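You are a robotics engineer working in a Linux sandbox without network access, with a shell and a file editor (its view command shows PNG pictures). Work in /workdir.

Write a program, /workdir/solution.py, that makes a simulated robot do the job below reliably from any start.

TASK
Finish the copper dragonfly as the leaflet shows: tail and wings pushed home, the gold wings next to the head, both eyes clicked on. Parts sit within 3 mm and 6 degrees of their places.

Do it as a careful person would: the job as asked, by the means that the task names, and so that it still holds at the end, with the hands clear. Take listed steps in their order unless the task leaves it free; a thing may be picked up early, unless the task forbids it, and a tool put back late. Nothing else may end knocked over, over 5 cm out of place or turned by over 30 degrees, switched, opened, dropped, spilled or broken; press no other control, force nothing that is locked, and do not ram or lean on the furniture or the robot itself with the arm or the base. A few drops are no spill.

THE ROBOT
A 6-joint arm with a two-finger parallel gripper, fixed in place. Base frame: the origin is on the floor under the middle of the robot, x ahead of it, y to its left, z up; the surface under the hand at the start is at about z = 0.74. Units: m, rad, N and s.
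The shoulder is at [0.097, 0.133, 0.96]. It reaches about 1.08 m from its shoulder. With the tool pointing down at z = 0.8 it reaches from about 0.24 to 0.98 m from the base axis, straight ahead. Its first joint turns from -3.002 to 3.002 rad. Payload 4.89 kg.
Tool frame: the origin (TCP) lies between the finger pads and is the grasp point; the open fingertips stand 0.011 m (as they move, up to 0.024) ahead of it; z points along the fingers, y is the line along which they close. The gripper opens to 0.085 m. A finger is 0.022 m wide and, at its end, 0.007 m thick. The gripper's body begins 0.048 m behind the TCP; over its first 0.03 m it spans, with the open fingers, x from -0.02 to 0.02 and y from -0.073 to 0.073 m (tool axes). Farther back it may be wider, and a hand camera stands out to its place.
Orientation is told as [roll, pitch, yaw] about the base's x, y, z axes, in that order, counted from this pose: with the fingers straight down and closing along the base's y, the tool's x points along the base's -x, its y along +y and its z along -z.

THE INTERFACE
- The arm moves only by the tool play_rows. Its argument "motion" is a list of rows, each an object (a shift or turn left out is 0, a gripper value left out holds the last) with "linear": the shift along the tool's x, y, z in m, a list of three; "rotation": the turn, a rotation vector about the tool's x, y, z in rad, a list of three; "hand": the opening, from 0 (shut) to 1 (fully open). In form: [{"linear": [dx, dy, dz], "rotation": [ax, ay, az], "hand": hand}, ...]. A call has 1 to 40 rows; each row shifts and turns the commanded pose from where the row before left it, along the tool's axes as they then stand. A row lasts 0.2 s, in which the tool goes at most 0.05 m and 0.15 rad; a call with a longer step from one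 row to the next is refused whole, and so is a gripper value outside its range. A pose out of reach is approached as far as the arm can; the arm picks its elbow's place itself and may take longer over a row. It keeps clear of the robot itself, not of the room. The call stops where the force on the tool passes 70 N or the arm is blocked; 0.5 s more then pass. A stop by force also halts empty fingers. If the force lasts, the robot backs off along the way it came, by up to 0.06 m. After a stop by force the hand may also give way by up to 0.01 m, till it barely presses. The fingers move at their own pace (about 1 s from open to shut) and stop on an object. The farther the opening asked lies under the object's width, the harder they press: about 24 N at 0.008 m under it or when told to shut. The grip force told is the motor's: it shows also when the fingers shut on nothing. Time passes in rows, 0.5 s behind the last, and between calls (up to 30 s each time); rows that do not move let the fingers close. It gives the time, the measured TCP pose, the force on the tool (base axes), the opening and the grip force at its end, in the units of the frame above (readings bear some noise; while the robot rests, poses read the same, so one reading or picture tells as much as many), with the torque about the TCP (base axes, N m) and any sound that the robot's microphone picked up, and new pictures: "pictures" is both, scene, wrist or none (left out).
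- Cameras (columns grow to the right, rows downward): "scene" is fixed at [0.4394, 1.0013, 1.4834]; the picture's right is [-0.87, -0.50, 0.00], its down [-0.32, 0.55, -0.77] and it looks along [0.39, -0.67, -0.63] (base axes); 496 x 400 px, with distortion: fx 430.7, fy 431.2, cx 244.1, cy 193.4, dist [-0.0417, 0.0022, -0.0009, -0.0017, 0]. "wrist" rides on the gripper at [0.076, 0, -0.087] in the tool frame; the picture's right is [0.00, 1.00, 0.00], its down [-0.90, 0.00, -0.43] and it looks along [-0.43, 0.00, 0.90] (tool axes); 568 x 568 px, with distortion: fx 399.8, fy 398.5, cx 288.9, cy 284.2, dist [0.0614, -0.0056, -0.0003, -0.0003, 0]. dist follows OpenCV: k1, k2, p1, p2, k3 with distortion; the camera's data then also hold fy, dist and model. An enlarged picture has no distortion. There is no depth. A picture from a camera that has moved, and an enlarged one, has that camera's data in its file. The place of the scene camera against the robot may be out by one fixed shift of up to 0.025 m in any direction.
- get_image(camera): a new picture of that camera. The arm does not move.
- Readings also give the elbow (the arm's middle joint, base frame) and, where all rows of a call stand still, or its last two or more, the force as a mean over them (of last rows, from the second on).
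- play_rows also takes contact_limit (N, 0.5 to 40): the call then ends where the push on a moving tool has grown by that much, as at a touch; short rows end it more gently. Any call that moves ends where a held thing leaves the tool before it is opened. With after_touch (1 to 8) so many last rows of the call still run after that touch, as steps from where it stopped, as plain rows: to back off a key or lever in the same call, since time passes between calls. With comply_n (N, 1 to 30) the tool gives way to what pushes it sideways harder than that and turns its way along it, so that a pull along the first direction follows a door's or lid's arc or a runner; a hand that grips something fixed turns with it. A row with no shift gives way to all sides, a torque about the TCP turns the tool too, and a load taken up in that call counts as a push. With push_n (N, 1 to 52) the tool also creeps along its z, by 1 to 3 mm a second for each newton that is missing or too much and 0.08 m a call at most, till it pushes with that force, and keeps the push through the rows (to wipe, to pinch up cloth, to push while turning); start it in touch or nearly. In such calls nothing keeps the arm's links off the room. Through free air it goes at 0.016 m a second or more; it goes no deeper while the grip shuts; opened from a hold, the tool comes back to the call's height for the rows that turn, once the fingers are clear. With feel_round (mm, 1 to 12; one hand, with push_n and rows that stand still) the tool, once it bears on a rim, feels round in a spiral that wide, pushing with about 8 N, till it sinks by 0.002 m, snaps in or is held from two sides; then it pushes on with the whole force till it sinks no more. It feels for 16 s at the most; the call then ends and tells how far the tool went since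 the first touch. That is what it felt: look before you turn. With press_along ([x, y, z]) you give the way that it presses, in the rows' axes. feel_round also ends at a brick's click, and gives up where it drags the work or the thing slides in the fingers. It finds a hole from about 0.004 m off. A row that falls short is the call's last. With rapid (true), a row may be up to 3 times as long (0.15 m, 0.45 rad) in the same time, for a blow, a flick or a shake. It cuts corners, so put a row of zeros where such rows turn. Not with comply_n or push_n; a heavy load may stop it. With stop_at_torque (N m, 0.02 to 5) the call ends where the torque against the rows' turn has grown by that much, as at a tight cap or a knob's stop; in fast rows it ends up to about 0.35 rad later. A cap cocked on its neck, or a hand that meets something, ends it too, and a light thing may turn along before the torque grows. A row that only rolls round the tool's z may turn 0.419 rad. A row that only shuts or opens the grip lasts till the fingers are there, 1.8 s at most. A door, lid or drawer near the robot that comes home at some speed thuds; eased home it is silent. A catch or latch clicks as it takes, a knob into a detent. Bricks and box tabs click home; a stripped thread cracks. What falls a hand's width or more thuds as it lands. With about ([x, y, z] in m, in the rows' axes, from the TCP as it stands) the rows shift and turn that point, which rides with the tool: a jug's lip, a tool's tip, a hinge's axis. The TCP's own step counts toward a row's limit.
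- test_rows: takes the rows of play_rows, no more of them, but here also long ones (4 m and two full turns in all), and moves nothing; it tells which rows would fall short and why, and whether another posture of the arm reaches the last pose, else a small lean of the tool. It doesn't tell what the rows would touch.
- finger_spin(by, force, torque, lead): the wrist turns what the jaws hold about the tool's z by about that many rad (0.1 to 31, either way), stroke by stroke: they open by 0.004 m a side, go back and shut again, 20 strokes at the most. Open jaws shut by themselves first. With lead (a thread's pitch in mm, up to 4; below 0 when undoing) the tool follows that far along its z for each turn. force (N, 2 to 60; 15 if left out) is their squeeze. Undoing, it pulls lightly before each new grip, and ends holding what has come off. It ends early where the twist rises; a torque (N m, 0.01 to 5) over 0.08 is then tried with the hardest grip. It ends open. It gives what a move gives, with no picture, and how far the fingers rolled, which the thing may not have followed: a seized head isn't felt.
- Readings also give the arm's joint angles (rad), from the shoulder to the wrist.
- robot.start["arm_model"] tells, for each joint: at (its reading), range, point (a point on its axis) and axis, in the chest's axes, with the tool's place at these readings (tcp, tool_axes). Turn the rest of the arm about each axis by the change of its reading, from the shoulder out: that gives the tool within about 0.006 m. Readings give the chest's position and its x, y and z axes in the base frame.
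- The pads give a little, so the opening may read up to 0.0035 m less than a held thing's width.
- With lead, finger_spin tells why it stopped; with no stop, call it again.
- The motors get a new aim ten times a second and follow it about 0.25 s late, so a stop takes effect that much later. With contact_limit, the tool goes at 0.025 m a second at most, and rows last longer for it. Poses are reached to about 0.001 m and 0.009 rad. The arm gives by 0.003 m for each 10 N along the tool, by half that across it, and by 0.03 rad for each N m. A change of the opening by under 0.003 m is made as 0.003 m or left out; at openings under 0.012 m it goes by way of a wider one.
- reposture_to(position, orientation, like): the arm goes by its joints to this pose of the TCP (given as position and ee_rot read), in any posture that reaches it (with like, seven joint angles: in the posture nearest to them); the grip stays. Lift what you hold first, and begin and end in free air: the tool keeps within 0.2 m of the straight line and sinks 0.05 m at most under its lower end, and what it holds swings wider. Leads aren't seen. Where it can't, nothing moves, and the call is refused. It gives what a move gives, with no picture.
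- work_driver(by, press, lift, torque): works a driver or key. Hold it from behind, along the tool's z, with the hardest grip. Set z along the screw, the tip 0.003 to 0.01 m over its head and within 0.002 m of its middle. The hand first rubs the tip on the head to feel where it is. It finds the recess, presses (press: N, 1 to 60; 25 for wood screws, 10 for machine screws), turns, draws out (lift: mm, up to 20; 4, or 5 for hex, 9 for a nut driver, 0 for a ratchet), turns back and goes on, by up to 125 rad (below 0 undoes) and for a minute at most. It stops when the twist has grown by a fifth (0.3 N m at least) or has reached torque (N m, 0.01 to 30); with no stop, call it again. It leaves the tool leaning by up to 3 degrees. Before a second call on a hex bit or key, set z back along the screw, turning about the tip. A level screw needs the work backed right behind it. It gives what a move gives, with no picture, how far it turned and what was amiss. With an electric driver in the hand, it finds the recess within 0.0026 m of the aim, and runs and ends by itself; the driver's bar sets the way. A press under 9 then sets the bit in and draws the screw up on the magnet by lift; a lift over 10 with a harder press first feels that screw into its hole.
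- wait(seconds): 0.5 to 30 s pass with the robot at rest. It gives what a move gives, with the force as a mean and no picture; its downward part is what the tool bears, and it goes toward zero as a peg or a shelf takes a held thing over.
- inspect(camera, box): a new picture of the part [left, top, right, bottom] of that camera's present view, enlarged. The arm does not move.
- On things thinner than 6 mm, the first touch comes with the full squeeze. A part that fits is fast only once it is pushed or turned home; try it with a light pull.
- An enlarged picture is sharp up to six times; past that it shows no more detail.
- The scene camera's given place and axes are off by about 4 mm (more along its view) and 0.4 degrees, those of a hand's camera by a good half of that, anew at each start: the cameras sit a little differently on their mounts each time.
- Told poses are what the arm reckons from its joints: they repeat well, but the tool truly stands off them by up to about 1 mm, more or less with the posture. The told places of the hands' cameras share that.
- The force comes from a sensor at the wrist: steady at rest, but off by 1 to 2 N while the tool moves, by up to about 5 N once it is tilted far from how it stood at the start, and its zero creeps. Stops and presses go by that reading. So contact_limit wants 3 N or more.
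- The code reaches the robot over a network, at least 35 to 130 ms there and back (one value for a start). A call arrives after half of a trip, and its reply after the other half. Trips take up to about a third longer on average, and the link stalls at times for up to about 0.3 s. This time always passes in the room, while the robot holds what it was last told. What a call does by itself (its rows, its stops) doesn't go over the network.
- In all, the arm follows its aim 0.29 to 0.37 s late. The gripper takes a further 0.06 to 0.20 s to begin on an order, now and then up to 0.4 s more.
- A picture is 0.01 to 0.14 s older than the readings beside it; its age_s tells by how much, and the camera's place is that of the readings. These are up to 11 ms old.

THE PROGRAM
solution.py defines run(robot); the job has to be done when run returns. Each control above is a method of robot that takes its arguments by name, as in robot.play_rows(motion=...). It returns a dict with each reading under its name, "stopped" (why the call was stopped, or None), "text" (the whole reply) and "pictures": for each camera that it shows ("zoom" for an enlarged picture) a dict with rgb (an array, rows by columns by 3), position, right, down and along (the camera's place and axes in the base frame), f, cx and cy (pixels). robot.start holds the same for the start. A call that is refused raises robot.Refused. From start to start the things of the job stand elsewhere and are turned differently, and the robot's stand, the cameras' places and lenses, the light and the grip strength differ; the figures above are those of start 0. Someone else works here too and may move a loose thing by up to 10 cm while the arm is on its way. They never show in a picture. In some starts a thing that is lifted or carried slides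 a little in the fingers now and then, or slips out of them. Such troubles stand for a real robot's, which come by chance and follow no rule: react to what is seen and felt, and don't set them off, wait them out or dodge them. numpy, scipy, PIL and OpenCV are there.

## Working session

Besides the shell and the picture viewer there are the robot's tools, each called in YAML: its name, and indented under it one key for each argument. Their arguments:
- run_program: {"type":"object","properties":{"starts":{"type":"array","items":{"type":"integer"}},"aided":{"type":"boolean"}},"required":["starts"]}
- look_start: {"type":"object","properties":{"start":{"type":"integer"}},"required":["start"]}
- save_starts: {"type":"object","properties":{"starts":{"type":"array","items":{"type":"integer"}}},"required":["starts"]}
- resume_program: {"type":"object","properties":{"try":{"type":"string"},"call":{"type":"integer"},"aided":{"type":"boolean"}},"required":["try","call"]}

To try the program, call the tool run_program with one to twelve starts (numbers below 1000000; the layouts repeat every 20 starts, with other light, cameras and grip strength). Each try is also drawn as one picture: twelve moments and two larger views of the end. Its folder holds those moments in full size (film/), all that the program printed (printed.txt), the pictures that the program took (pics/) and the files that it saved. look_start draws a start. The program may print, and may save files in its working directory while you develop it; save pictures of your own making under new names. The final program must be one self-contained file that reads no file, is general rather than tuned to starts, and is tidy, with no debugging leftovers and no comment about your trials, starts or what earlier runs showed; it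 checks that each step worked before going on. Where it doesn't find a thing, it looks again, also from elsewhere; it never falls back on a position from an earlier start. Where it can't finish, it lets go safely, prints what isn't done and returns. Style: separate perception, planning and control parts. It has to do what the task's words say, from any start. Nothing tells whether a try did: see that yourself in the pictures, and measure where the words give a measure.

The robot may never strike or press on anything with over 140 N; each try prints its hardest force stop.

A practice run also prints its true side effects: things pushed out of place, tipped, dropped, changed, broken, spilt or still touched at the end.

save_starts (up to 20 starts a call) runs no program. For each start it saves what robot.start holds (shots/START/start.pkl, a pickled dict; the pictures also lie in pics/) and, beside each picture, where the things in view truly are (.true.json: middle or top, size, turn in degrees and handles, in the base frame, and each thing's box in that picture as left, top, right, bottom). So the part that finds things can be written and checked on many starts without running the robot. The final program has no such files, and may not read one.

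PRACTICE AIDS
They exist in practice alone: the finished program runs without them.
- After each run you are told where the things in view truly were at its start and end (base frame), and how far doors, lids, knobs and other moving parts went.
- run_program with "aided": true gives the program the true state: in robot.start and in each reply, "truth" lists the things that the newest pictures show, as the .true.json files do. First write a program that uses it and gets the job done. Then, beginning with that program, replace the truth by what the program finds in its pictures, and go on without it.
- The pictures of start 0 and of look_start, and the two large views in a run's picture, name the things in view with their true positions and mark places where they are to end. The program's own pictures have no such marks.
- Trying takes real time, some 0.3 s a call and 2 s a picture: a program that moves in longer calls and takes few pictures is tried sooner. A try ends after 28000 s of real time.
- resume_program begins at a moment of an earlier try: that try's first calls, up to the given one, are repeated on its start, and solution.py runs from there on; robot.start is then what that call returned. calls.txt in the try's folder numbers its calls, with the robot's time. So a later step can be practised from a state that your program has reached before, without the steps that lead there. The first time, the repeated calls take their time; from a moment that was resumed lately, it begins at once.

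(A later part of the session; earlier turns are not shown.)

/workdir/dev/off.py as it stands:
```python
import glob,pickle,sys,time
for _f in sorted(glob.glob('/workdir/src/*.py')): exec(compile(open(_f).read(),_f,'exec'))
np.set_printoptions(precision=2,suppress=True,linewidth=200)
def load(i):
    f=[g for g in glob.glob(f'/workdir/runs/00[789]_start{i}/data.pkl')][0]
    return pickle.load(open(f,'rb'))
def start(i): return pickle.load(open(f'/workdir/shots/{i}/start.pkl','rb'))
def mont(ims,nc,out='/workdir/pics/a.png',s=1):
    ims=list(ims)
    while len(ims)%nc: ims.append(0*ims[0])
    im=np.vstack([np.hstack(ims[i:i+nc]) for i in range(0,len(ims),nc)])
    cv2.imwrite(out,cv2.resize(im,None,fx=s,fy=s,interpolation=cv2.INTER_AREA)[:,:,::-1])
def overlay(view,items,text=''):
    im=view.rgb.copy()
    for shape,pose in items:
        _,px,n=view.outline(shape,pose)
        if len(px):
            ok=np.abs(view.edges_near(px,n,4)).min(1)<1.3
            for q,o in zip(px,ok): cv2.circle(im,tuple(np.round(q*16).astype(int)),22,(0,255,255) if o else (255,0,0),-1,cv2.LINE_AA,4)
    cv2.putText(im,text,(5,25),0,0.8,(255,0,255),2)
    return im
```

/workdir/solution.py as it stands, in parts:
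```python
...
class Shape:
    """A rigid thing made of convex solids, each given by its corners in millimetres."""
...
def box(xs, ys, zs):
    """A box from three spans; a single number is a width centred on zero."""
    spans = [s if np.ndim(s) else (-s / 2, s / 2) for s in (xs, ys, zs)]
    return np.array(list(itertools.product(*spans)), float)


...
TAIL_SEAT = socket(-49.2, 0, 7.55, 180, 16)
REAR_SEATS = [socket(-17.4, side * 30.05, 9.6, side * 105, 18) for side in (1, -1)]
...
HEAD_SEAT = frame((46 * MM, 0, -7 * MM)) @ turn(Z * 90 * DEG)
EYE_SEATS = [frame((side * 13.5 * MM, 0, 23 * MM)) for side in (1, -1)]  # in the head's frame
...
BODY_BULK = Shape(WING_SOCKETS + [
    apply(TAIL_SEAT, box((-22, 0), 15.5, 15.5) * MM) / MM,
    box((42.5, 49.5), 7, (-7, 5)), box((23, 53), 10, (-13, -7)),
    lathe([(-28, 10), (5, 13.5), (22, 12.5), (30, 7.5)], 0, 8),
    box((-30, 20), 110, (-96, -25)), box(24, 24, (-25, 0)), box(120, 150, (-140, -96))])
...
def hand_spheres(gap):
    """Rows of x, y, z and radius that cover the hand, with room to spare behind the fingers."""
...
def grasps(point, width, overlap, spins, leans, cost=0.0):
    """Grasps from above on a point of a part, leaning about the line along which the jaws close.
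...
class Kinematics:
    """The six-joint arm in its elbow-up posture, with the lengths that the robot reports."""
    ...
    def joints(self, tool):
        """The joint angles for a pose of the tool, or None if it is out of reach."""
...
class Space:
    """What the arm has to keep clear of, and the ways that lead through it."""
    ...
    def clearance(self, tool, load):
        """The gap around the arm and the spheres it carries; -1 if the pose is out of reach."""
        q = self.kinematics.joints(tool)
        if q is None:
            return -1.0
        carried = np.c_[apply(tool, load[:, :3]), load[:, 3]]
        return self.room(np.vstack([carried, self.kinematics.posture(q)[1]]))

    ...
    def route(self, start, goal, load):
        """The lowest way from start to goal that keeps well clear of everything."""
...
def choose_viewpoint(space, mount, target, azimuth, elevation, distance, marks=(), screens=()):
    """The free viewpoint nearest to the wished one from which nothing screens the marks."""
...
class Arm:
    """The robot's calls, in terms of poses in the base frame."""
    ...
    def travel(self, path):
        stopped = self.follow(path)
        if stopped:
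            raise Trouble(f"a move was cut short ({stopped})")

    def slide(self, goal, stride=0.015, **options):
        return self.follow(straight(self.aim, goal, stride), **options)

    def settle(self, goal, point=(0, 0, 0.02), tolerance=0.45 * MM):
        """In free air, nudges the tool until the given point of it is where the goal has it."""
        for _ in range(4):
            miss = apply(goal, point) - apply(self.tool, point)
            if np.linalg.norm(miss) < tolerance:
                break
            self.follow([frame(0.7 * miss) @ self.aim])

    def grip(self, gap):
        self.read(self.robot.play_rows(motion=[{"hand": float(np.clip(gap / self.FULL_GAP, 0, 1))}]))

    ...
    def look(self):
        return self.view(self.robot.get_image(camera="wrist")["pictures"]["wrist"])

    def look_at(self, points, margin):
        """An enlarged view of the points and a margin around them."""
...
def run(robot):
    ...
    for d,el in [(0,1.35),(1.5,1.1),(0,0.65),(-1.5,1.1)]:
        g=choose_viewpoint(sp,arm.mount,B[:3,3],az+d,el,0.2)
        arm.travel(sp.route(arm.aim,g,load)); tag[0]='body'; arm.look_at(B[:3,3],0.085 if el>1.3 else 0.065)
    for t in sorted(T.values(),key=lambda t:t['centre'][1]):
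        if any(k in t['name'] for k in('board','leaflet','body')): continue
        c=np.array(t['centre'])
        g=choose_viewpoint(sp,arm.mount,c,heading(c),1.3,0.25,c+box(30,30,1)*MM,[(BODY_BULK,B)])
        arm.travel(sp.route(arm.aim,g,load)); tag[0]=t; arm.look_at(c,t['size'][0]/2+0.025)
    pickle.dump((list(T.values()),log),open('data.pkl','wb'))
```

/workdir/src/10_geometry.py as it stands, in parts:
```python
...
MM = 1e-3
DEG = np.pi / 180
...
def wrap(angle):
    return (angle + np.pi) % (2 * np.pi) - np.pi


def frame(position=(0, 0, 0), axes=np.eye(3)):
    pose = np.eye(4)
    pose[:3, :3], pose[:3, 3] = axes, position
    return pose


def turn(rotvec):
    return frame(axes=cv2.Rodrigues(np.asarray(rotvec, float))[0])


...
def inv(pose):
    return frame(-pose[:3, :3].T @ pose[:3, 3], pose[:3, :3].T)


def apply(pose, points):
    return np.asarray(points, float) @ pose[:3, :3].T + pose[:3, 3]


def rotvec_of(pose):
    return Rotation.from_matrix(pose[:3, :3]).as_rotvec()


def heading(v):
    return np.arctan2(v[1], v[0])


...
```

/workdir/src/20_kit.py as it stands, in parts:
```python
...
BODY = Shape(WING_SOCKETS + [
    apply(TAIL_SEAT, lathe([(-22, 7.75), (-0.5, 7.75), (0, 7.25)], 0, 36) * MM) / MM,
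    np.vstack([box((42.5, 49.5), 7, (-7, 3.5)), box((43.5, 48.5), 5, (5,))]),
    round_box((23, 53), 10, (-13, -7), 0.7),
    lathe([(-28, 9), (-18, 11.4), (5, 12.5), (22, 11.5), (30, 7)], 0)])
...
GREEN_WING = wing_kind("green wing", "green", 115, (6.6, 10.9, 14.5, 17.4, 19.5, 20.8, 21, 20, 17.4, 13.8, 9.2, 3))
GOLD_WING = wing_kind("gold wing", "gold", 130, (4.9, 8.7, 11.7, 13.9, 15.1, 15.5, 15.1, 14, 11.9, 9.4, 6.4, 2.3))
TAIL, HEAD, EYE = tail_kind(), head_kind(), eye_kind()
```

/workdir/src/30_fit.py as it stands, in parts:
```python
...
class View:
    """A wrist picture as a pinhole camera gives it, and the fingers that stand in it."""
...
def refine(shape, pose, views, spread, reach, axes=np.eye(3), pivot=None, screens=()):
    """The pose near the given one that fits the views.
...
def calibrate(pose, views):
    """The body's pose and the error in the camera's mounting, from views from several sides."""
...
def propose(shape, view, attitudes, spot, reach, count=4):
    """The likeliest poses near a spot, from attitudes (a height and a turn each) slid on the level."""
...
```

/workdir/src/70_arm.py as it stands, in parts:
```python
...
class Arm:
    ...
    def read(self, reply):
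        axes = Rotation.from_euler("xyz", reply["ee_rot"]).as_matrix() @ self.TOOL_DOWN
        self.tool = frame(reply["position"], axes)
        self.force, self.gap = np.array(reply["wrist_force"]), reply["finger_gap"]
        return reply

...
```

View /workdir/start0/pics/000_scene.png

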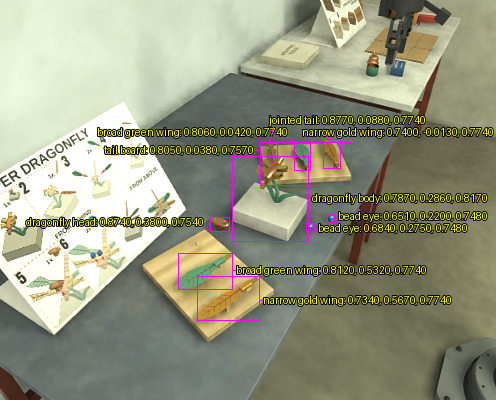

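```bash
cd /workdir && cat dev/t1.py dev/t2.py; ls runs; cat > /tmp/a.py <<'E'
exec(open('/workdir/dev/off.py').read())
ims=[]
for i in (0,2,3,17):
    T,log=load(i)
    for tag,p,tool,gap in log[:3]:
        ims.append(View(p,tool,gap,np.eye(4)).rgb)
mont(ims,3,s=0.75)
T,log=load(2)
for t in T: print(t)
E
python3 /tmp/a.py
```

```text
exec(open('/workdir/dev/off.py').read())
ims=[]; S={}
for i in range(20):
    T,log=load(i); vs=[View(p,t,g,np.eye(4)) for tag,p,t,g in log[:3]]
    if i in (1,7,10,11,15,17): ims+= [v.rgb[:380] for v in vs]
    tab=np.median(np.vstack([v.rgb[150:330].reshape(-1,3) for v in vs]),0)
    def col(P,r=2):
        best=None
        for v in vs:
            q=v.project(P)
            if v.shows(P[None])[0] and (best is None or abs(q[0]-284)<best[0]): best=(abs(q[0]-284),v,q)
        if best is None: return None
        _,v,q=best; u,w=q.round().astype(int); return np.median(v.rgb[w-r:w+r+1,u-r:u+r+1].reshape(-1,3),0)
    for t in T:
        P=frame(t['centre'])@turn(Z*t['yaw']*DEG); n=t['name'].split()[-2] if 'wing' in t['name'] else t['name'].split()[-1]
        pts={'body':[('stone',(.06,.045,-.033)),('stone',(-.06,-.045,-.033)),('thorax',(0,0,.07)),('table',(.12,0,-.077)),('table',(-.12,0,-.077)),('shade',(-.09,0,-.077)),('shade',(.09,0,-.077))],'gold':[('gold',(.02,.007,0)),('gold',(-.04,0,0))],'green':[('green',(.02,.01,0)),('green',(-.035,0,0))],'board':[('wood',(.05,.045,0)),('wood',(-.05,-.045,0)),('wood',(0,-.035,0)),('wood',(0,.035,0))],'leaflet':[('paper',(.2,-.01,0))]}.get(n,[(n,(0,0,0))])
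        for k,q in pts:
            if n=='body' and i in (8,11): continue
            c=col(apply(P,q))
            if c is not None:
                l=np.log((c+8)/(tab+8)); S.setdefault(k,[]).append([l[0]-l[1],l[1]-l[2],l.mean()])
    print(tab,end=' ')
print()
for k,v in S.items(): print(k.ljust(7),*[np.percentile(np.array(v)[:,j],[0,5,50,95,100]) for j in range(3)])
mont(ims,3,s=.7)
exec(open('/workdir/dev/off.py').read())
# rectified boards with grid, to read off the posts
ims=[]
cal=twist(np.array([-1.685,1.848,-0.442,-1.486,1.266,-4.312])*1e-3)
def rect(f,B,z):
    d=pickle.load(open(f,'rb')); v=View(list(d['rep']['pictures'].values())[0],frame(d['p'],d['R']),0.085,cal); s=2.4
    u,w=np.meshgrid(np.arange(-100,100,1/s),np.arange(130,-130,-1/s)); P=np.dstack([u*MM,w*MM,0*u+z]); q=v.project(apply(B,P)).astype(np.float32)
    im=cv2.remap(v.rgb,q,None,cv2.INTER_LINEAR)
    for k in range(-100,100,20): cv2.line(im,(int((k+100)*s),0),(int((k+100)*s),999),(255,0,0) if k==0 else (0,100,255),1)
    for k in range(-120,130,20): cv2.line(im,(0,int((130-k)*s)),(999,int((130-k)*s)),(255,0,0) if k==0 else (0,100,255),1)
    ims.append(im)
HB=frame((0.81,0.535,0.74))@turn(Z*-109*DEG); TB=frame((0.8045,0.0387,0.74))@turn(Z*-55*DEG)
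rect('/workdir/runs/006_start0/pad100.pkl',HB,0.018)
rect('/workdir/runs/004_start0/w0_side.pkl',TB,0.018)
rect('/workdir/runs/004_start0/w2_all.pkl',TB,0.034)
mont(ims,3)
002_start1
003_start0
004_start0
004_start2
005_start0
006_start0
007_start0
008_start1
008_start10
008_start2
008_start3
008_start4
008_start5
008_start6
008_start7
008_start8
008_start9
009_start11
009_start12
009_start13
009_start14
009_start15
009_start16
009_start17
009_start18
009_start19
{'name': 'dragonfly body', 'centre': [0.693, 0.253, 0.817], 'size': [0.15, 0.12, 0.155], 'yaw': -10.0, 'tilt': 0, 'foot_top_z': [0.74, 0.895]}
{'name': 'narrow gold wing', 'centre': [0.554, 0.491, 0.774], 'size': [0.15, 0.031, 0.009], 'yaw': 106.0, 'tilt': 0, 'foot_top_z': [0.769, 0.778]}
{'name': 'narrow gold wing', 'centre': [0.666, 0.003, 0.774], 'size': [0.15, 0.031, 0.009], 'yaw': -72.0, 'tilt': 0, 'foot_top_z': [0.769, 0.778]}
{'name': 'broad green wing', 'centre': [0.638, 0.507, 0.774], 'size': [0.135, 0.041, 0.009], 'yaw': 106.0, 'tilt': 0, 'foot_top_z': [0.769, 0.778]}
{'name': 'broad green wing', 'centre': [0.745, 0.036, 0.774], 'size': [0.135, 0.041, 0.009], 'yaw': -72.0, 'tilt': 0, 'foot_top_z': [0.769, 0.778]}
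{'name': 'jointed tail', 'centre': [0.826, 0.06, 0.774], 'size': [0.14, 0.015, 0.015], 'yaw': -72.0, 'tilt': 0, 'foot_top_z': [0.766, 0.781]}
{'name': 'dragonfly head', 'centre': [0.729, 0.363, 0.752], 'size': [0.05, 0.024, 0.029], 'yaw': 11.0, 'tilt': 87, 'foot_top_z': [0.739, 0.764]}
{'name': 'bead eye', 'centre': [0.487, 0.285, 0.748], 'size': [0.017, 0.017, 0.016], 'yaw': -7.0, 'tilt': 0, 'foot_top_z': [0.74, 0.756]}
{'name': 'bead eye', 'centre': [0.529, 0.307, 0.748], 'size': [0.017, 0.017, 0.016], 'yaw': 158.0, 'tilt': 0, 'foot_top_z': [0.74, 0.756]}
{'name': 'tail board', 'centre': [0.743, 0.033, 0.757], 'size': [0.17, 0.235, 0.035], 'yaw': -72.0, 'tilt': 0, 'foot_top_z': [0.74, 0.775]}
{'name': 'head board', 'centre': [0.635, 0.509, 0.756], 'size': [0.17, 0.235, 0.033], 'yaw': -74.0, 'tilt': 0, 'foot_top_z': [0.74, 0.773]}
{'name': 'dragonfly leaflet', 'centre': [0.941, 0.589, 0.873], 'size': [0.42, 0.193, 0.265], 'yaw': -77.0, 'tilt': 0, 'foot_top_z': [0.74, 1.005]}
```

View /workdir/pics/a.png

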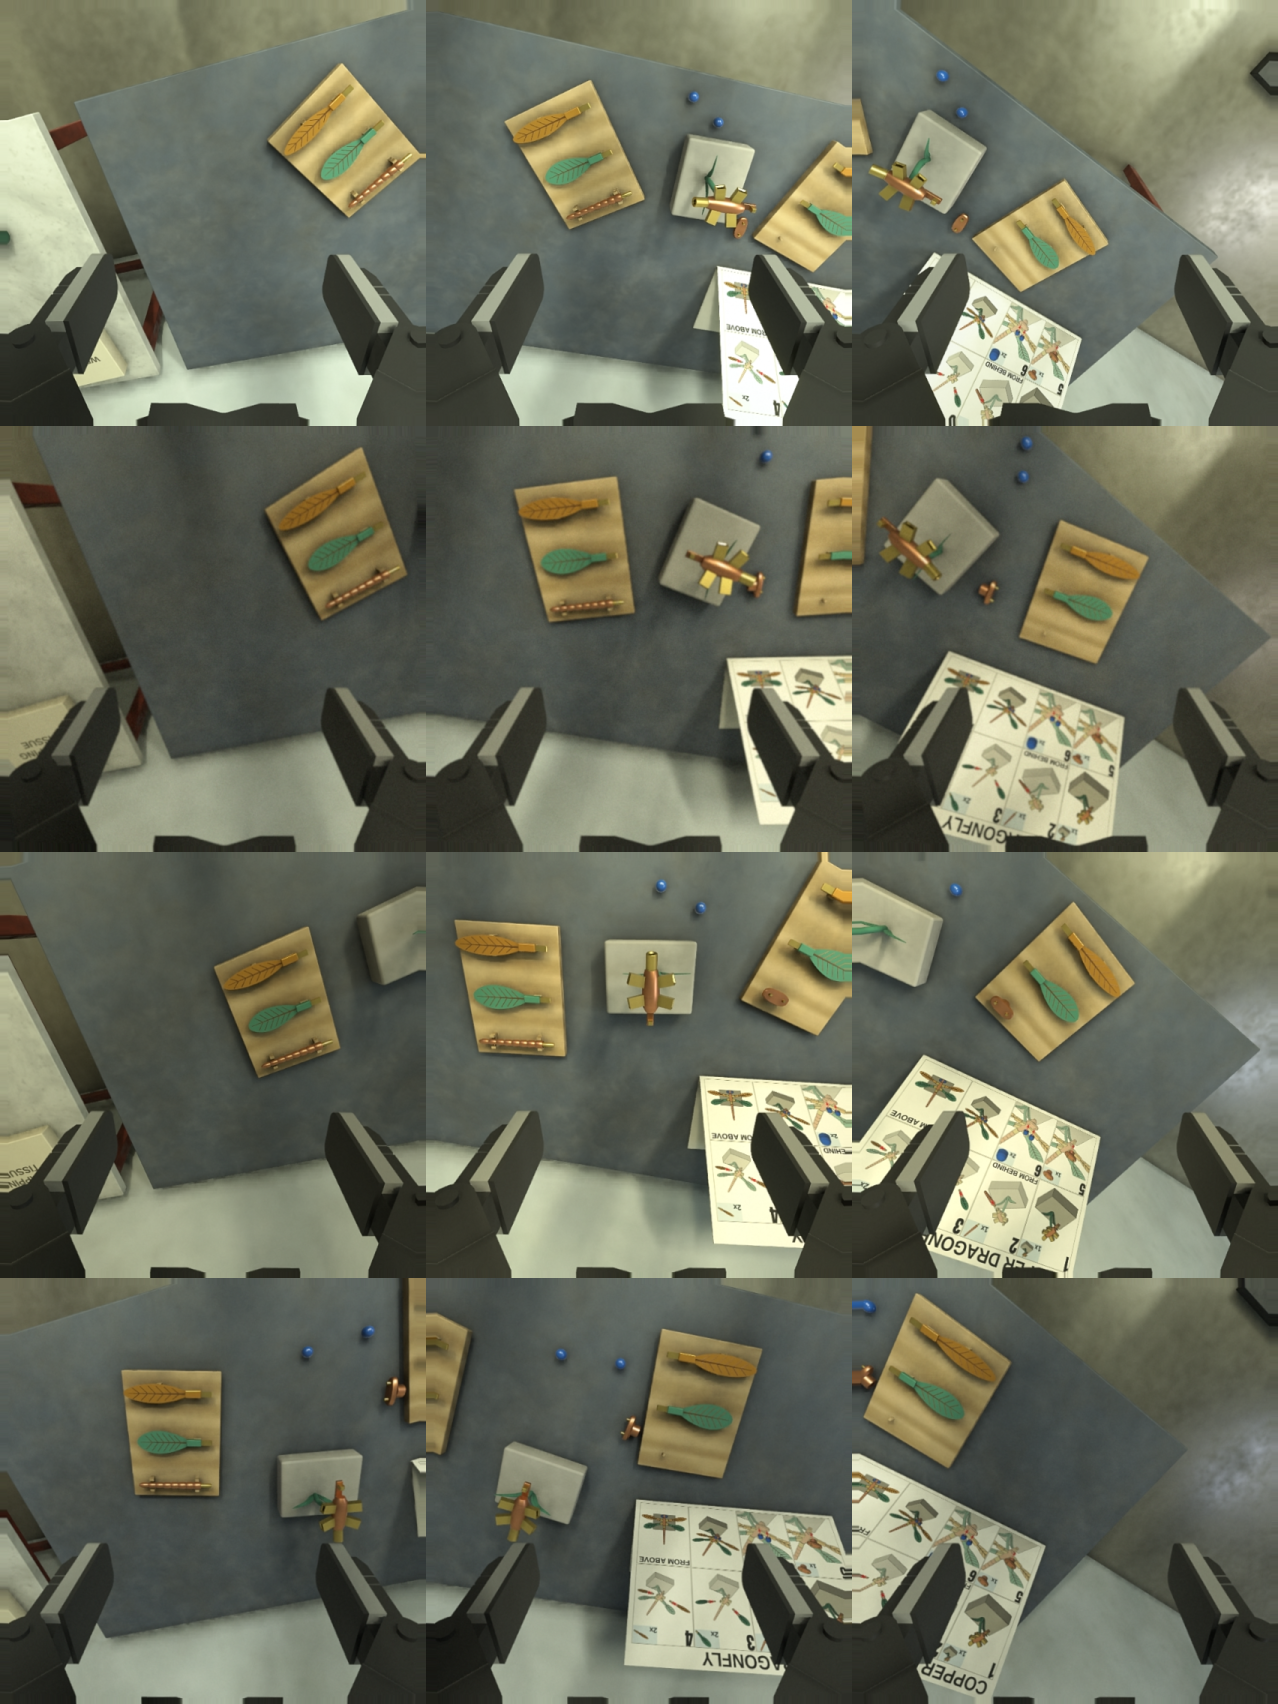

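```bash
cd /workdir && cat > dev/t3.py <<'E'
exec(open('/workdir/dev/off.py').read())
ims=[];CAL={}
for i in range(20):
    if i in (8,11): continue
    T,log=load(i); t0=time.time()
    vs=[View(p,t,g,np.eye(4)) for tag,p,t,g in log[3:7]]
    tb=[t for t in T if 'body' in t['name']][0]
    B=frame([*tb['centre'][:2],0.88])@turn(Z*(tb['yaw']-90)*DEG)
    spot=B[:3,3]+np.array([0.008,-0.006,0])
    att=[frame(Z*0.88)@turn(Z*a*DEG) for a in range(0,360,6)]
    c=propose(BODY,vs[0],att,spot,0.025)
    t1=time.time()
    fits=[refine(BODY,f.pose,vs[:1],(5,5,3,.1,.1,5),5*MM) for f in c]
    f=max(fits,key=lambda f:f.score); t2=time.time()
    g,err=calibrate(f.pose,vs); CAL[i]=err
    d=inv(B)@g.pose
    print(i,[round(float(x.score),2) for x in c],[round(float(rotvec_of(inv(B)@x.pose)[2]/DEG)) for x in c],[round(x.score,2) for x in fits],round(g.score,2),d[:3,3]/MM,rotvec_of(d)/DEG,err[:3,3]/MM,rotvec_of(err)/MM,'%.1f %.1f %.1f'%(t1-t0,t2-t1,time.time()-t2))
    if i in (2,7,17):
        for tag,p,t,gg in log[3:7]: ims.append(overlay(View(p,t,gg,err),[(BODY,g.pose)],str(i)))
mont(ims,4,s=.7)
pickle.dump(CAL,open('/workdir/dev/cal.pkl','wb'))
E
python3 dev/t3.py
```

```text
0 [0.85, 0.72, 0.61, 0.58] [-2, 178, -176, 4] [0.91, 0.49, 0.51, 0.9] 0.95 [1.39 0.09 0.43] [-0.02  0.03 -0.44] [-1.46  2.21 -0.76] [-0.79 -0.1  -2.62] 0.3 0.2 0.3
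1 [0.74, 0.66, 0.59, 0.54] [-2, 178, 4, -176] [0.9, 0.48, 0.9, 0.48] 0.92 [-2.08  0.71 -0.07] [0.05 0.03 0.1 ] [0.38 2.08 3.55] [-3.09  4.44 -1.92] 0.3 0.3 0.4
2 [0.79, 0.74, 0.69, 0.64] [-2, 178, 4, -176] [0.83, 0.41, 0.83, 0.45] 0.92 [ 1.3  -0.02  0.47] [-0.06 -0.07  0.12] [-1.38 -0.56 -3.54] [ 4.33 -2.35  0.37] 0.4 0.3 0.4
3 [0.77, 0.69, 0.63, 0.59] [1, -179, -5, 175] [0.91, 0.41, 0.91, 0.42] 0.92 [-0.88  1.67  0.42] [ 0.08 -0.03  0.14] [-1.54  0.91  0.66] [ 5.23 -1.61 -5.19] 0.4 0.2 0.3
4 [0.77, 0.69, 0.57, 0.57] [-1, 179, -175, 5] [0.94, 0.41, 0.41, 0.94] 0.95 [-0.31 -0.52  0.54] [ 0.03 -0.02  0.05] [0.53 1.86 3.5 ] [-1.13  1.82  1.27] 0.3 0.2 0.3
5 [0.8, 0.71, 0.65, 0.62] [2, -178, 176, -4] [0.91, 0.54, 0.54, 0.91] 0.93 [0.78 0.87 1.02] [-0.01 -0.1   0.24] [ 0.93  1.4  -4.52] [-1.85 -4.29  0.65] 0.4 0.3 0.4
6 [0.77, 0.73, 0.7, 0.58] [-3, 177, 3, -177] [0.89, 0.51, 0.9, 0.5] 0.93 [0.64 0.52 0.59] [ 0.06 -0.02 -0.58] [ 0.78 -1.94  0.08] [ 3.59 -0.05  1.13] 0.3 0.2 0.4
7 [0.82, 0.71, 0.58, 0.54] [1, -179, -5, 175] [0.93, 0.48, 0.93, 0.48] 0.95 [ 1.26 -1.23  0.51] [-0.04 -0.05  0.43] [-1.63 -0.99  0.44] [1.81 3.9  2.78] 0.4 0.2 0.3
9 [0.74, 0.72, 0.68, 0.64] [2, -4, -178, 176] [0.88, 0.89, 0.52, 0.51] 0.94 [0.72 0.39 0.65] [-0.11 -0.04  0.1 ] [-2.56 -1.23  1.07] [-2.42  3.   -1.52] 0.3 0.3 0.4
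10 [0.82, 0.73, 0.61, 0.57] [1, -179, 175, -5] [0.85, 0.45, 0.44, 0.85] 0.91 [ 1.03 -0.    1.45] [ 0.06 -0.01  0.08] [ 2.89  2.05 -3.57] [-0.27 -0.86  1.48] 0.4 0.3 0.4
12 [0.75, 0.72, 0.67, 0.65] [-4, 2, -178, 176] [0.89, 0.89, 0.43, 0.43] 0.91 [1.37 0.5  1.47] [-0.07 -0.05 -0.53] [1.05 1.33 3.3 ] [ 2.61 -3.03 -0.19] 0.4 0.3 0.4
13 [0.69, 0.67, 0.64, 0.63] [2, -4, 176, -178] [0.92, 0.92, 0.41, 0.39] 0.92 [-0.98  0.17  0.22] [ 0.03 -0.04 -0.24] [ 0.27 -0.3   3.41] [ 0.11 -1.82 -2.26] 0.4 0.3 0.4
14 [0.79, 0.74, 0.63, 0.57] [-2, 178, 4, 172] [0.85, 0.48, 0.85, 0.32] 0.92 [-0.1   0.61  0.25] [-0.02  0.03  0.21] [-0.07 -0.52 -3.63] [ 1.82 -3.02  0.17] 0.4 0.2 0.4
15 [0.84, 0.71, 0.59, 0.53] [0, 180, -6, -174] [0.92, 0.5, 0.92, 0.41] 0.93 [ 0.73  0.62 -0.17] [ 0.    0.02 -0.08] [ 1.74  0.23 -1.28] [-1.52  5.76  0.73] 0.4 0.2 0.4
16 [0.8, 0.68, 0.68, 0.62] [-3, 177, 3, -177] [0.91, 0.48, 0.9, 0.52] 0.93 [0.3  1.29 0.57] [0.05 0.05 0.11] [-0.36 -1.4  -3.37] [ 0.84  1.53 -1.35] 0.3 0.2 0.4
17 [0.74, 0.69, 0.66, 0.65] [-3, 3, -177, 177] [0.92, 0.92, 0.43, 0.41] 0.93 [0.04 0.94 0.52] [ 0.09 -0.08 -0.25] [ 0.91 -2.08 -2.4 ] [ 1.69 -0.82  0.15] 0.3 0.3 0.4
18 [0.8, 0.66, 0.62, 0.62] [-2, 178, -176, 4] [0.91, 0.51, 0.52, 0.91] 0.95 [ 0.85  1.58 -0.78] [ 0.08 -0.17  0.03] [-0.9  -0.52 -2.42] [-1.67  0.7  -2.43] 0.4 0.3 0.4
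19 [0.75, 0.67, 0.55, 0.51] [-2, 178, 4, 172] [0.9, 0.45, 0.9, 0.42] 0.92 [-1.8  -0.9   0.21] [-0.01 -0.01 -0.46] [ 2.69 -1.16  3.44] [-2.88  2.22  0.62] 0.4 0.3 0.4
```

View /workdir/pics/a.png

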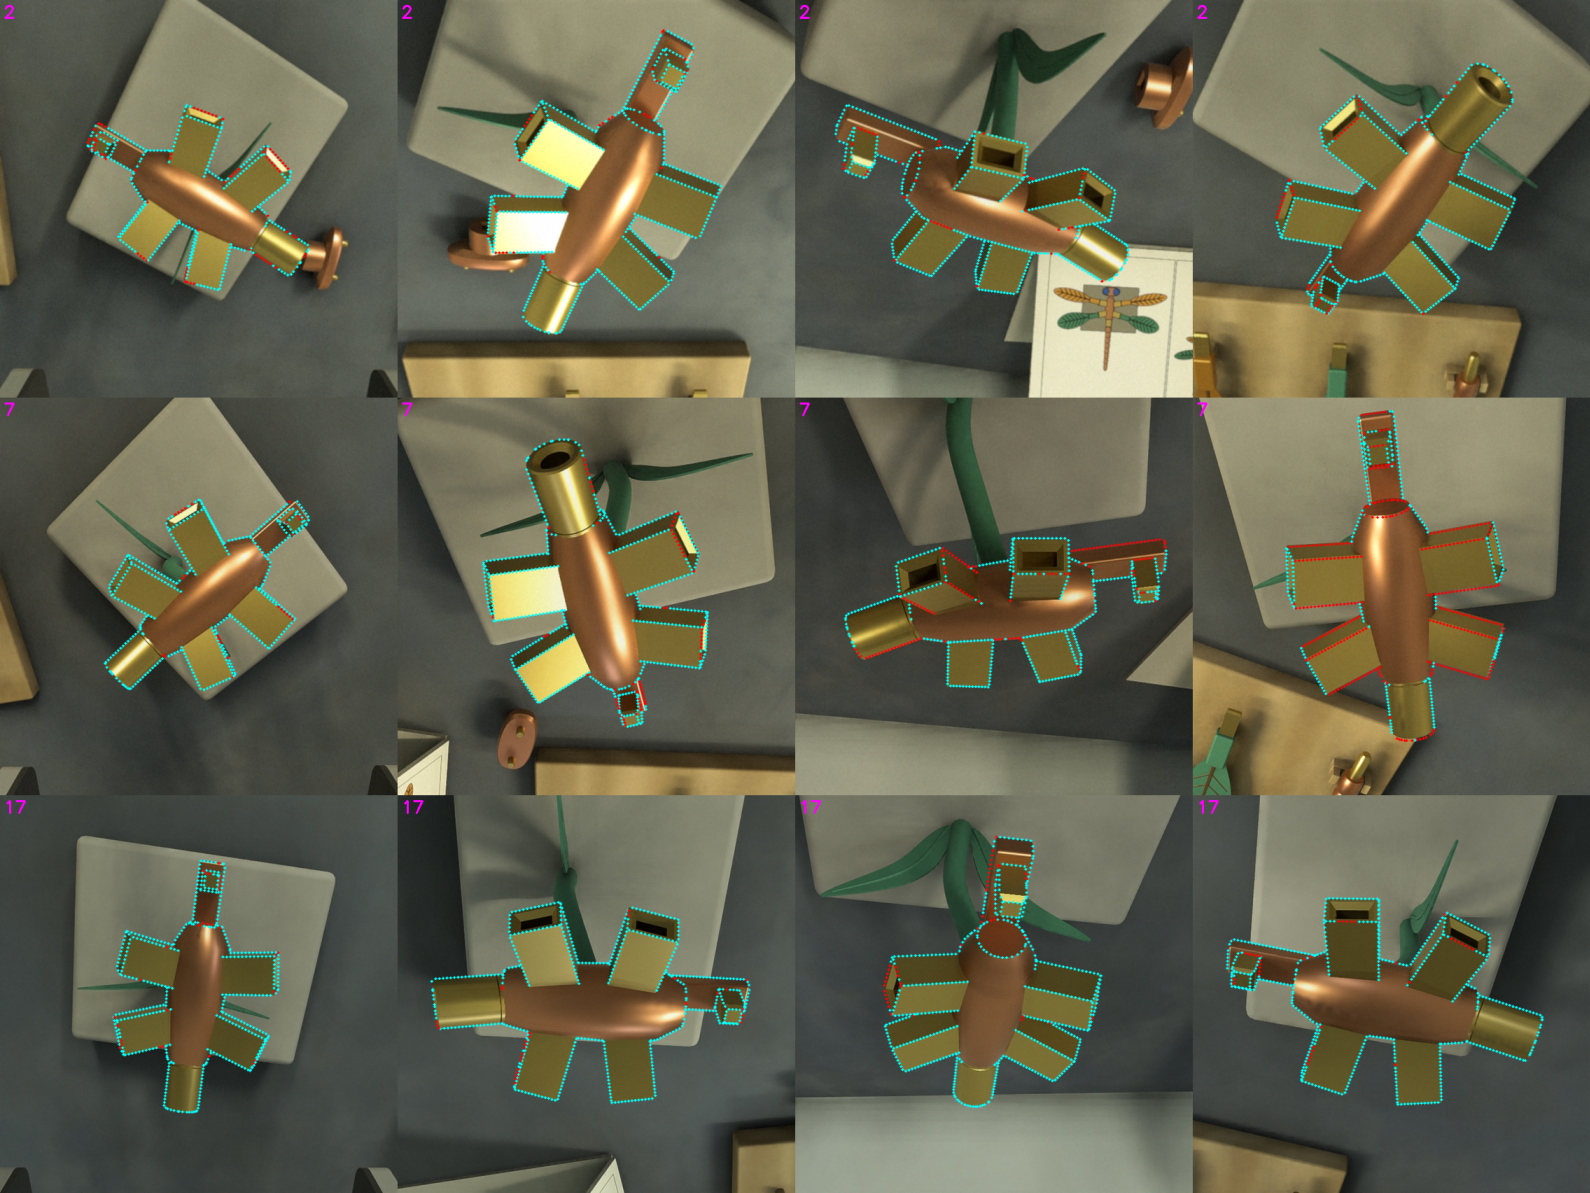

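```bash
cd /workdir && cat > dev/t4.py <<'E'
exec(open('/workdir/dev/off.py').read())
CAL=pickle.load(open('/workdir/dev/cal.pkl','rb'))
KIND={'narrow gold wing':GOLD_WING,'broad green wing':GREEN_WING,'jointed tail':TAIL,'dragonfly head':HEAD,'bead eye':EYE}
ims=[]
rng=np.random.default_rng(0)
for i in range(20):
    T,log=load(i); err=CAL.get(i,np.eye(4)); out=[]; t0=time.time()
    for tag,p,t,g in log[7:]:
        k=KIND[tag['name']]; v=View(p,t,g,err); c=np.array(tag['centre'])
        if k in (HEAD,EYE):
            lev=0.758 if tag['foot_top_z'][0]>0.75 else 0.74
            att=[frame(Z*lev)@turn(Z*a*DEG)@r for j,r in enumerate(k.rests) for a in range(0,360 if j else (180 if k is HEAD else 1),12)]
        else:
            att=[frame(Z*0.774)@turn(Z*a*DEG) for a in range(0,360,4)]
        cs=propose(k.shape,v,att,c+rng.normal(size=3)*(4*MM,4*MM,0),0.02)
        fits=[refine(k.shape,f.pose,[v],(4,4,1,.3,.3,5),4*MM) for f in cs]
        f=max(fits,key=lambda f:f.score)
        d=(apply(f.pose,k.middle)-c)/MM; dy=wrap(heading(f.pose[:3,0])-tag['yaw']*DEG)/DEG
        if k is HEAD: dy=wrap(2*dy*DEG)/2/DEG
        if k is EYE: dy=0
        tilt=np.arccos(f.pose[2,2])/DEG
        out.append('%s %.2f %.1f %.0f%s'%(k.name[:4],f.score,np.linalg.norm(d),dy,'' if abs(tilt-tag['tilt'])<5 else ' TILT'))
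        if f.score<0.7 or np.linalg.norm(d)>4 or abs(dy)>3: ims.append(overlay(v,[(k.shape,f.pose)],'%d %.2f'%(i,f.score)))
    print(i,' | '.join(sorted(out)),'%.1fs'%(time.time()-t0))
if ims: mont(ims[:16],4,s=.6)
E
python3 dev/t4.py
```

```text
0 eye 0.99 1.6 0 | eye 1.00 1.3 0 | gold 0.95 1.8 -0 | gold 0.97 1.2 -0 | gree 0.89 1.2 -0 | gree 0.91 2.0 -0 | head 0.87 2.1 0 | tail 0.85 1.7 -0 3.2s
1 eye 0.88 1.7 0 | eye 0.89 1.3 0 | gold 0.96 1.5 -0 | gold 0.99 3.0 1 | gree 0.90 1.6 -0 | gree 0.91 2.1 1 | head 0.74 2.0 1 | tail 0.82 1.6 -0 3.2s
2 eye 0.93 1.0 0 | eye 0.95 0.6 0 | gold 0.94 2.0 -0 | gold 0.96 1.8 0 | gree 0.88 1.2 -0 | gree 0.89 1.1 0 | head 0.84 1.8 0 | tail 0.83 1.6 -0 3.2s
3 eye 0.91 2.3 0 | eye 0.96 1.3 0 | gold 0.97 2.4 -0 | gold 0.97 2.7 -1 | gree 0.91 1.7 -0 | gree 0.94 2.2 -1 | head 0.89 3.1 -0 | tail 0.89 2.3 -1 3.5s
4 eye 0.93 1.7 0 | eye 0.93 1.8 0 | gold 0.95 1.2 -0 | gold 0.97 1.6 -0 | gree 0.89 1.6 -0 | gree 0.90 1.6 -0 | head 0.87 2.0 0 | tail 0.91 0.7 -0 3.5s
5 eye 0.91 1.3 0 | eye 0.91 1.6 0 | gold 0.97 1.3 -0 | gold 1.00 1.8 -0 | gree 0.92 2.0 -0 | gree 0.94 1.4 -0 | head 0.84 2.2 0 | tail 0.87 1.7 -0 3.3s
6 eye 0.87 1.4 0 | eye 0.91 1.3 0 | gold 0.96 1.1 0 | gold 0.98 1.7 0 | gree 0.85 1.1 0 | gree 0.90 1.7 0 | head 0.88 2.2 0 | tail 0.91 1.5 0 3.2s
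7 eye 0.91 1.5 0 | eye 0.91 1.9 0 | gold 0.95 2.0 -0 | gold 0.97 1.6 1 | gree 0.89 1.2 1 | gree 0.90 1.7 -0 | head 0.96 2.4 1 | tail 0.89 1.1 -0 3.3s
8 eye 0.92 1.4 0 | eye 0.96 2.2 0 | gold 0.95 3.2 0 | gold 0.97 3.6 -1 | gree 0.90 2.8 0 | gree 0.91 3.2 -1 | head 0.88 3.9 -0 | tail 0.88 2.9 -0 3.2s
9 eye 0.93 1.9 0 | eye 0.94 0.8 0 | gold 0.96 1.3 0 | gold 0.98 1.3 0 | gree 0.92 1.9 0 | gree 0.92 1.9 0 | head 0.94 2.5 1 | tail 0.92 1.5 0 3.2s
10 eye 0.91 2.0 0 | eye 0.91 2.1 0 | gold 0.93 2.3 -0 | gold 0.99 1.8 -0 | gree 0.87 2.2 -0 | gree 0.91 1.7 -0 | head 0.86 2.5 -0 | tail 0.86 2.4 -0 3.4s
11 eye 0.95 2.6 0 | eye 0.98 2.9 0 | gold 0.95 2.4 0 | gold 0.96 2.8 0 | gree 0.90 2.3 0 | gree 0.92 2.6 0 | head 0.88 3.5 -0 | tail 0.83 2.4 0 3.4s
12 eye 0.90 2.2 0 | eye 0.99 1.9 0 | gold 0.94 2.2 0 | gold 0.97 2.3 1 | gree 0.88 2.1 1 | gree 0.88 2.2 0 | head 0.82 3.2 -0 | tail 0.83 2.3 0 3.3s
13 eye 0.85 1.0 0 | eye 0.91 1.1 0 | gold 0.94 1.1 0 | gold 0.99 0.8 -1 | gree 0.84 1.2 0 | gree 0.90 1.8 -0 | head 0.90 1.7 0 | tail 0.87 1.5 -0 3.3s
14 eye 0.92 0.9 0 | eye 0.99 1.0 0 | gold 0.96 1.1 -1 | gold 0.99 0.5 0 | gree 0.87 0.4 -1 | gree 0.90 0.4 0 | head 0.87 1.1 0 | tail 0.83 0.6 -0 3.2s
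15 eye 0.90 1.0 0 | eye 0.97 1.3 0 | gold 0.98 1.6 0 | gold 0.99 2.0 0 | gree 0.89 1.2 0 | gree 0.90 1.3 0 | head 0.75 1.5 -2 | tail 0.90 1.3 1 3.2s
16 eye 0.96 1.6 0 | eye 0.99 1.1 0 | gold 0.96 1.2 -1 | gold 0.98 1.0 0 | gree 0.89 0.7 -1 | gree 0.89 1.0 0 | head 0.88 1.9 -0 | tail 0.90 0.6 -0 3.2s
17 eye 0.89 0.9 0 | eye 0.95 1.2 0 | gold 0.96 1.9 -0 | gold 0.97 2.0 0 | gree 0.90 1.1 0 | gree 0.90 1.7 -0 | head 0.81 1.5 1 | tail 0.87 2.1 -0 3.2s
18 eye 0.88 2.5 0 | eye 0.91 2.1 0 | gold 0.93 3.0 0 | gold 0.97 1.8 0 | gree 0.86 2.9 0 | gree 0.90 1.8 0 | head 0.85 2.8 -1 | tail 0.94 2.6 0 3.5s
19 eye 0.86 2.1 0 | eye 0.92 1.4 0 | gold 0.92 1.5 -0 | gold 0.97 2.2 -0 | gree 0.89 1.4 -0 | gree 0.90 1.7 -0 | head 0.95 2.3 0 | tail 0.85 1.4 -0 3.5s
```

View /workdir/pics/a.png

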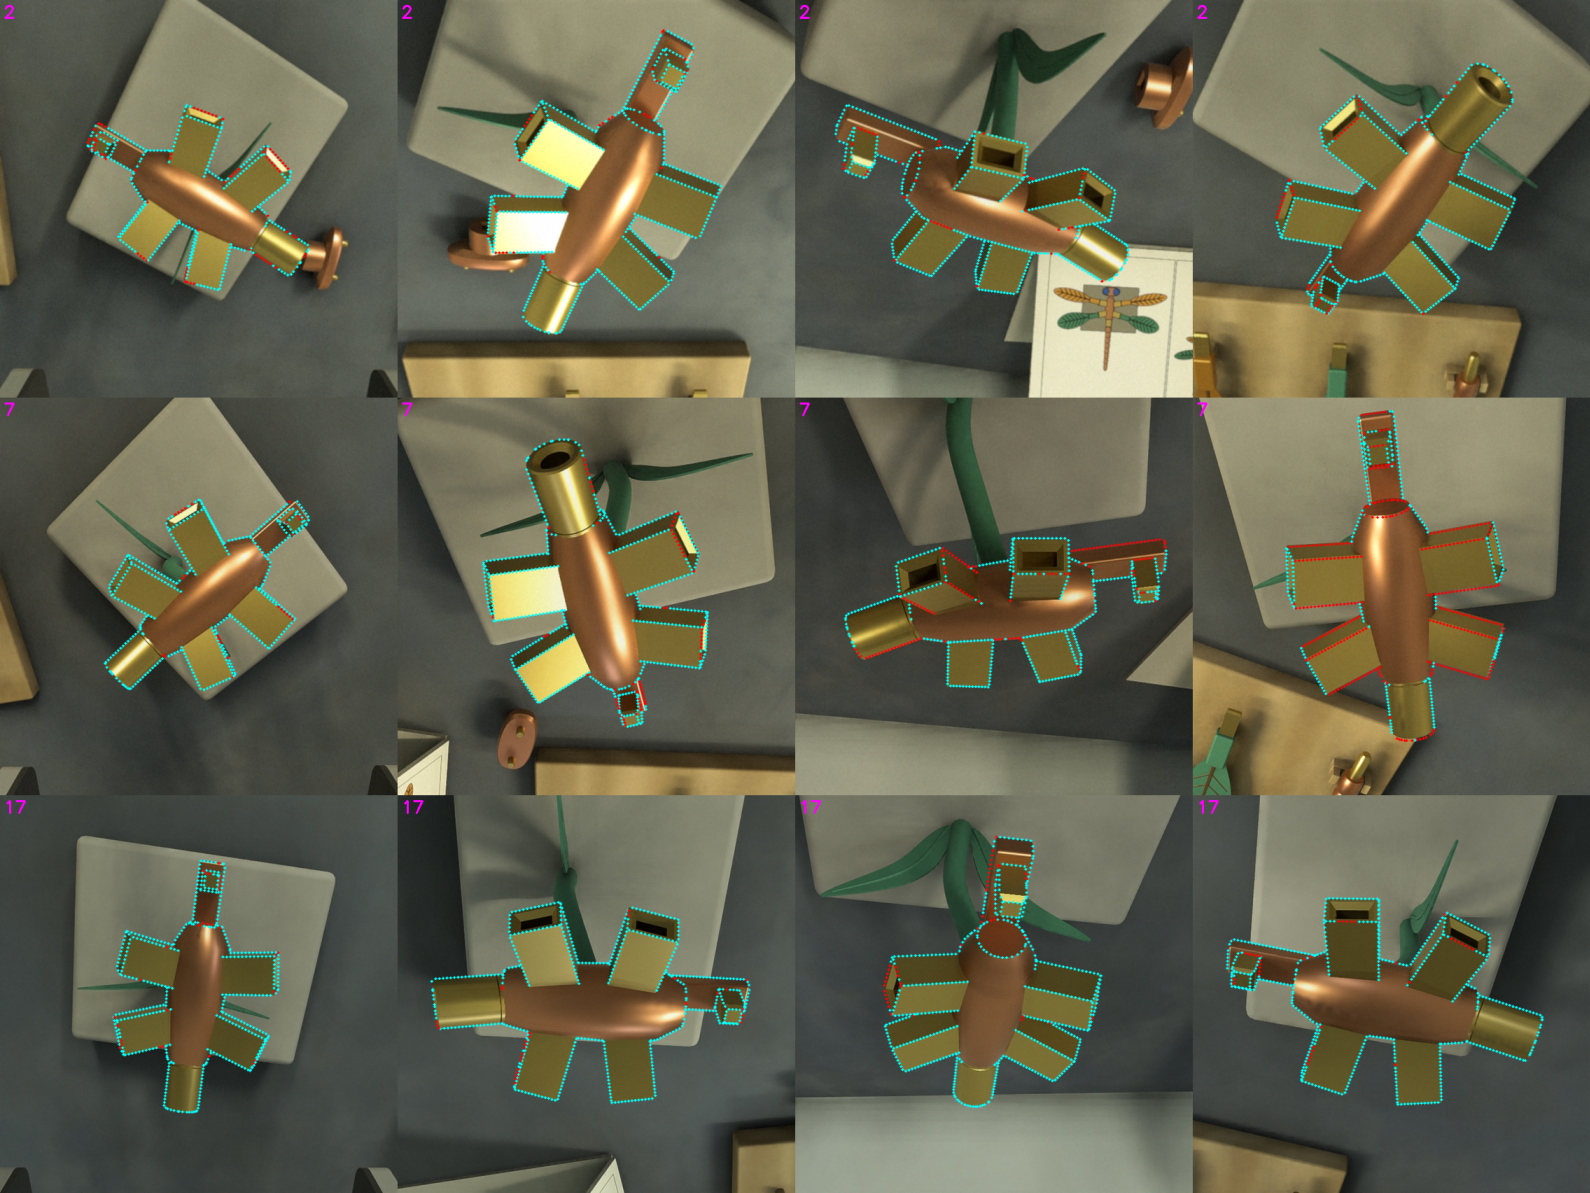

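```bash
cd /workdir && cat > dev/e5.py <<'E'

import pickle
np.set_printoptions(precision=1,suppress=True,linewidth=200)
def run(robot):
    arm=Arm(robot); kin=Kinematics(robot.start); T=robot.start['truth']; log=[]
    ov=arm.view
    def view(p): log.append((p,arm.tool,arm.gap)); return ov(p)
    arm.view=view
    tb=[t for t in T if 'body' in t['name']][0]
    B=frame([*tb['centre'][:2],0.88])@turn(Z*(tb['yaw']-90)*DEG)
    ob=[(BODY_BULK,B)]
    for t in T:
        P=frame(t['centre'])@turn(Z*t['yaw']*DEG)
        if 'leaf' in t['name']: ob.append((Shape([box(*np.array(t['size'])*1000)]),P))
    sp=Space(kin,0.74,ob); load=hand_spheres(0.085)
    az=heading(B[:3,3]); vs=[]
    for d,el in [(0,1.35),(1.5,1.1),(0,0.65),(-1.5,1.1)]:
        g=choose_viewpoint(sp,arm.mount,B[:3,3],az+d,el,0.2)
        arm.travel(sp.route(arm.aim,g,load)); vs.append(arm.look_at(B[:3,3],0.07))
    f=refine(BODY,B,vs[:1],(5,5,3,.1,.1,5),5*MM); f,err=calibrate(f.pose,vs); arm.mount_error=err; B=f.pose
    print('body',f.score)
    def of(n): return sorted([t for t in T if n in t['name'] and 'board' not in t['name']],key=lambda t:t['centre'][1])
    jobs=[(TAIL,of('tail')[0],B@TAIL_SEAT)]+[(GREEN_WING,t,B@s) for t,s in zip(of('green'),REAR_SEATS)]+[(HEAD,of('head')[0],B@HEAD_SEAT)]+[(EYE,t,B@HEAD_SEAT@s) for t,s in zip(of('eye'),EYE_SEATS)]
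    for k,t,seat in jobs:
      try:
        c=np.array(t['centre'])
        g=choose_viewpoint(sp,arm.mount,c,heading(c),1.3,0.25,c+box(30,30,1)*MM,[(BODY_BULK,B)])
        arm.travel(sp.route(arm.aim,g,load)); v=arm.look_at(c,k.size/2+0.02)
        att=[frame(Z*(0.74 if k in (HEAD,EYE) else 0.774))@turn(Z*t['yaw']*DEG)]
        f=refine(k.shape,propose(k.shape,v,att,c,0.02)[0].pose,[v],(4,4,1,.3,.3,5),4*MM); P=f.pose
        best=None
        syms=k.symmetries if k in (HEAD,EYE) else [np.eye(4)]
        for g in k.grasps:
            hs=hand_spheres(g.width+0.012)
            a=max(((min(sp.clearance(P@s@g.tool,hs),0.002)-1e-4*abs((kin.joints(P@s@g.tool) if kin.joints(P@s@g.tool) is not None else np.zeros(6))[5]),j) for j,s in enumerate(syms)))
            b=max(((min(sp.clearance(seat@s@g.tool,hs),0.002)-1e-4*abs((kin.joints(seat@s@g.tool) if kin.joints(seat@s@g.tool) is not None else np.zeros(6))[5]),j) for j,s in enumerate(syms)))
            if a[0]>0 and b[0]>0 and (best is None or g.cost<best[0].cost): best=(g,syms[a[1]],syms[b[1]])
        g,sa,sb=best; P=P@sa; seat=seat@sb
        print('==',k.name,'grasp',k.grasps.index(g),f.score)
        pick=P@g.tool; arm.grip(g.width+0.014)
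        arm.travel(sp.route(arm.aim,frame(Z*0.04)@pick,hand_spheres(arm.gap))); arm.look()
        print(arm.slide(pick,contact_limit=6),(arm.tool[:3,3]-pick[:3,3])/MM,arm.force)
        arm.grip(0); print('gap',arm.gap/MM,arm.force); held=inv(arm.tool)@P
        arm.slide(frame(Z*0.05)@pick); arm.look()
        ax=seat[:3,:3]@k.axis; goal=seat@inv(held)
        ld=np.vstack([hand_spheres(arm.gap),np.c_[apply(held,k.bulk.corners),np.full(len(k.bulk.corners),0.002)]])
        arm.travel(sp.route(arm.aim,frame(ax*(k.depth+0.02))@goal,ld))
        arm.slide(frame(ax*(k.depth+0.004))@goal); arm.settle(frame(ax*(k.depth+0.004))@goal)
        arm.look(); v=arm.look_at([seat[:3,3],apply(arm.tool@held,(0,0,0))],0.035)
        log.append(('state',k.name,B,seat,held,err))
        f0=arm.force.copy(); base=arm.aim
        for s in np.arange(2,k.depth/MM+18,2):
            st=inv(arm.aim)@frame(-ax*s*MM)@base
            r=arm.read(robot.play_rows(motion=[{'linear':st[:3,3].tolist()},{},{}])); arm.aim=arm.aim@st
            F=seat[:3,:3].T@(arm.force-f0); d=apply(inv(seat)@arm.tool@held,(0,0,0))/MM
            print(int(s),d,F,r['stopped'] or '',{q:r[q] for q in r if 'sound' in q or 'heard' in q} or '')
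            if F@k.axis>22: break
        print(r['text'][:900] if k is TAIL else '')
        arm.look_at(seat[:3,3],0.045)
        arm.slide(frame(ax*0.003)@arm.aim); print('back',apply(inv(seat)@arm.tool@held,(0,0,0))/MM,seat[:3,:3].T@(arm.force-f0))
        arm.grip(g.width+0.012); arm.slide(arm.aim@frame(-Z*0.05)); arm.look_at(seat[:3,3],0.06)
        ob.append((k.bulk,seat)); sp=Space(kin,0.74,ob)
      except Exception as e:
        import traceback; traceback.print_exc(); break
    pickle.dump(log,open('data.pkl','wb'))
E
cat src/*.py dev/e5.py > solution.py
```

```text
(no output)
```

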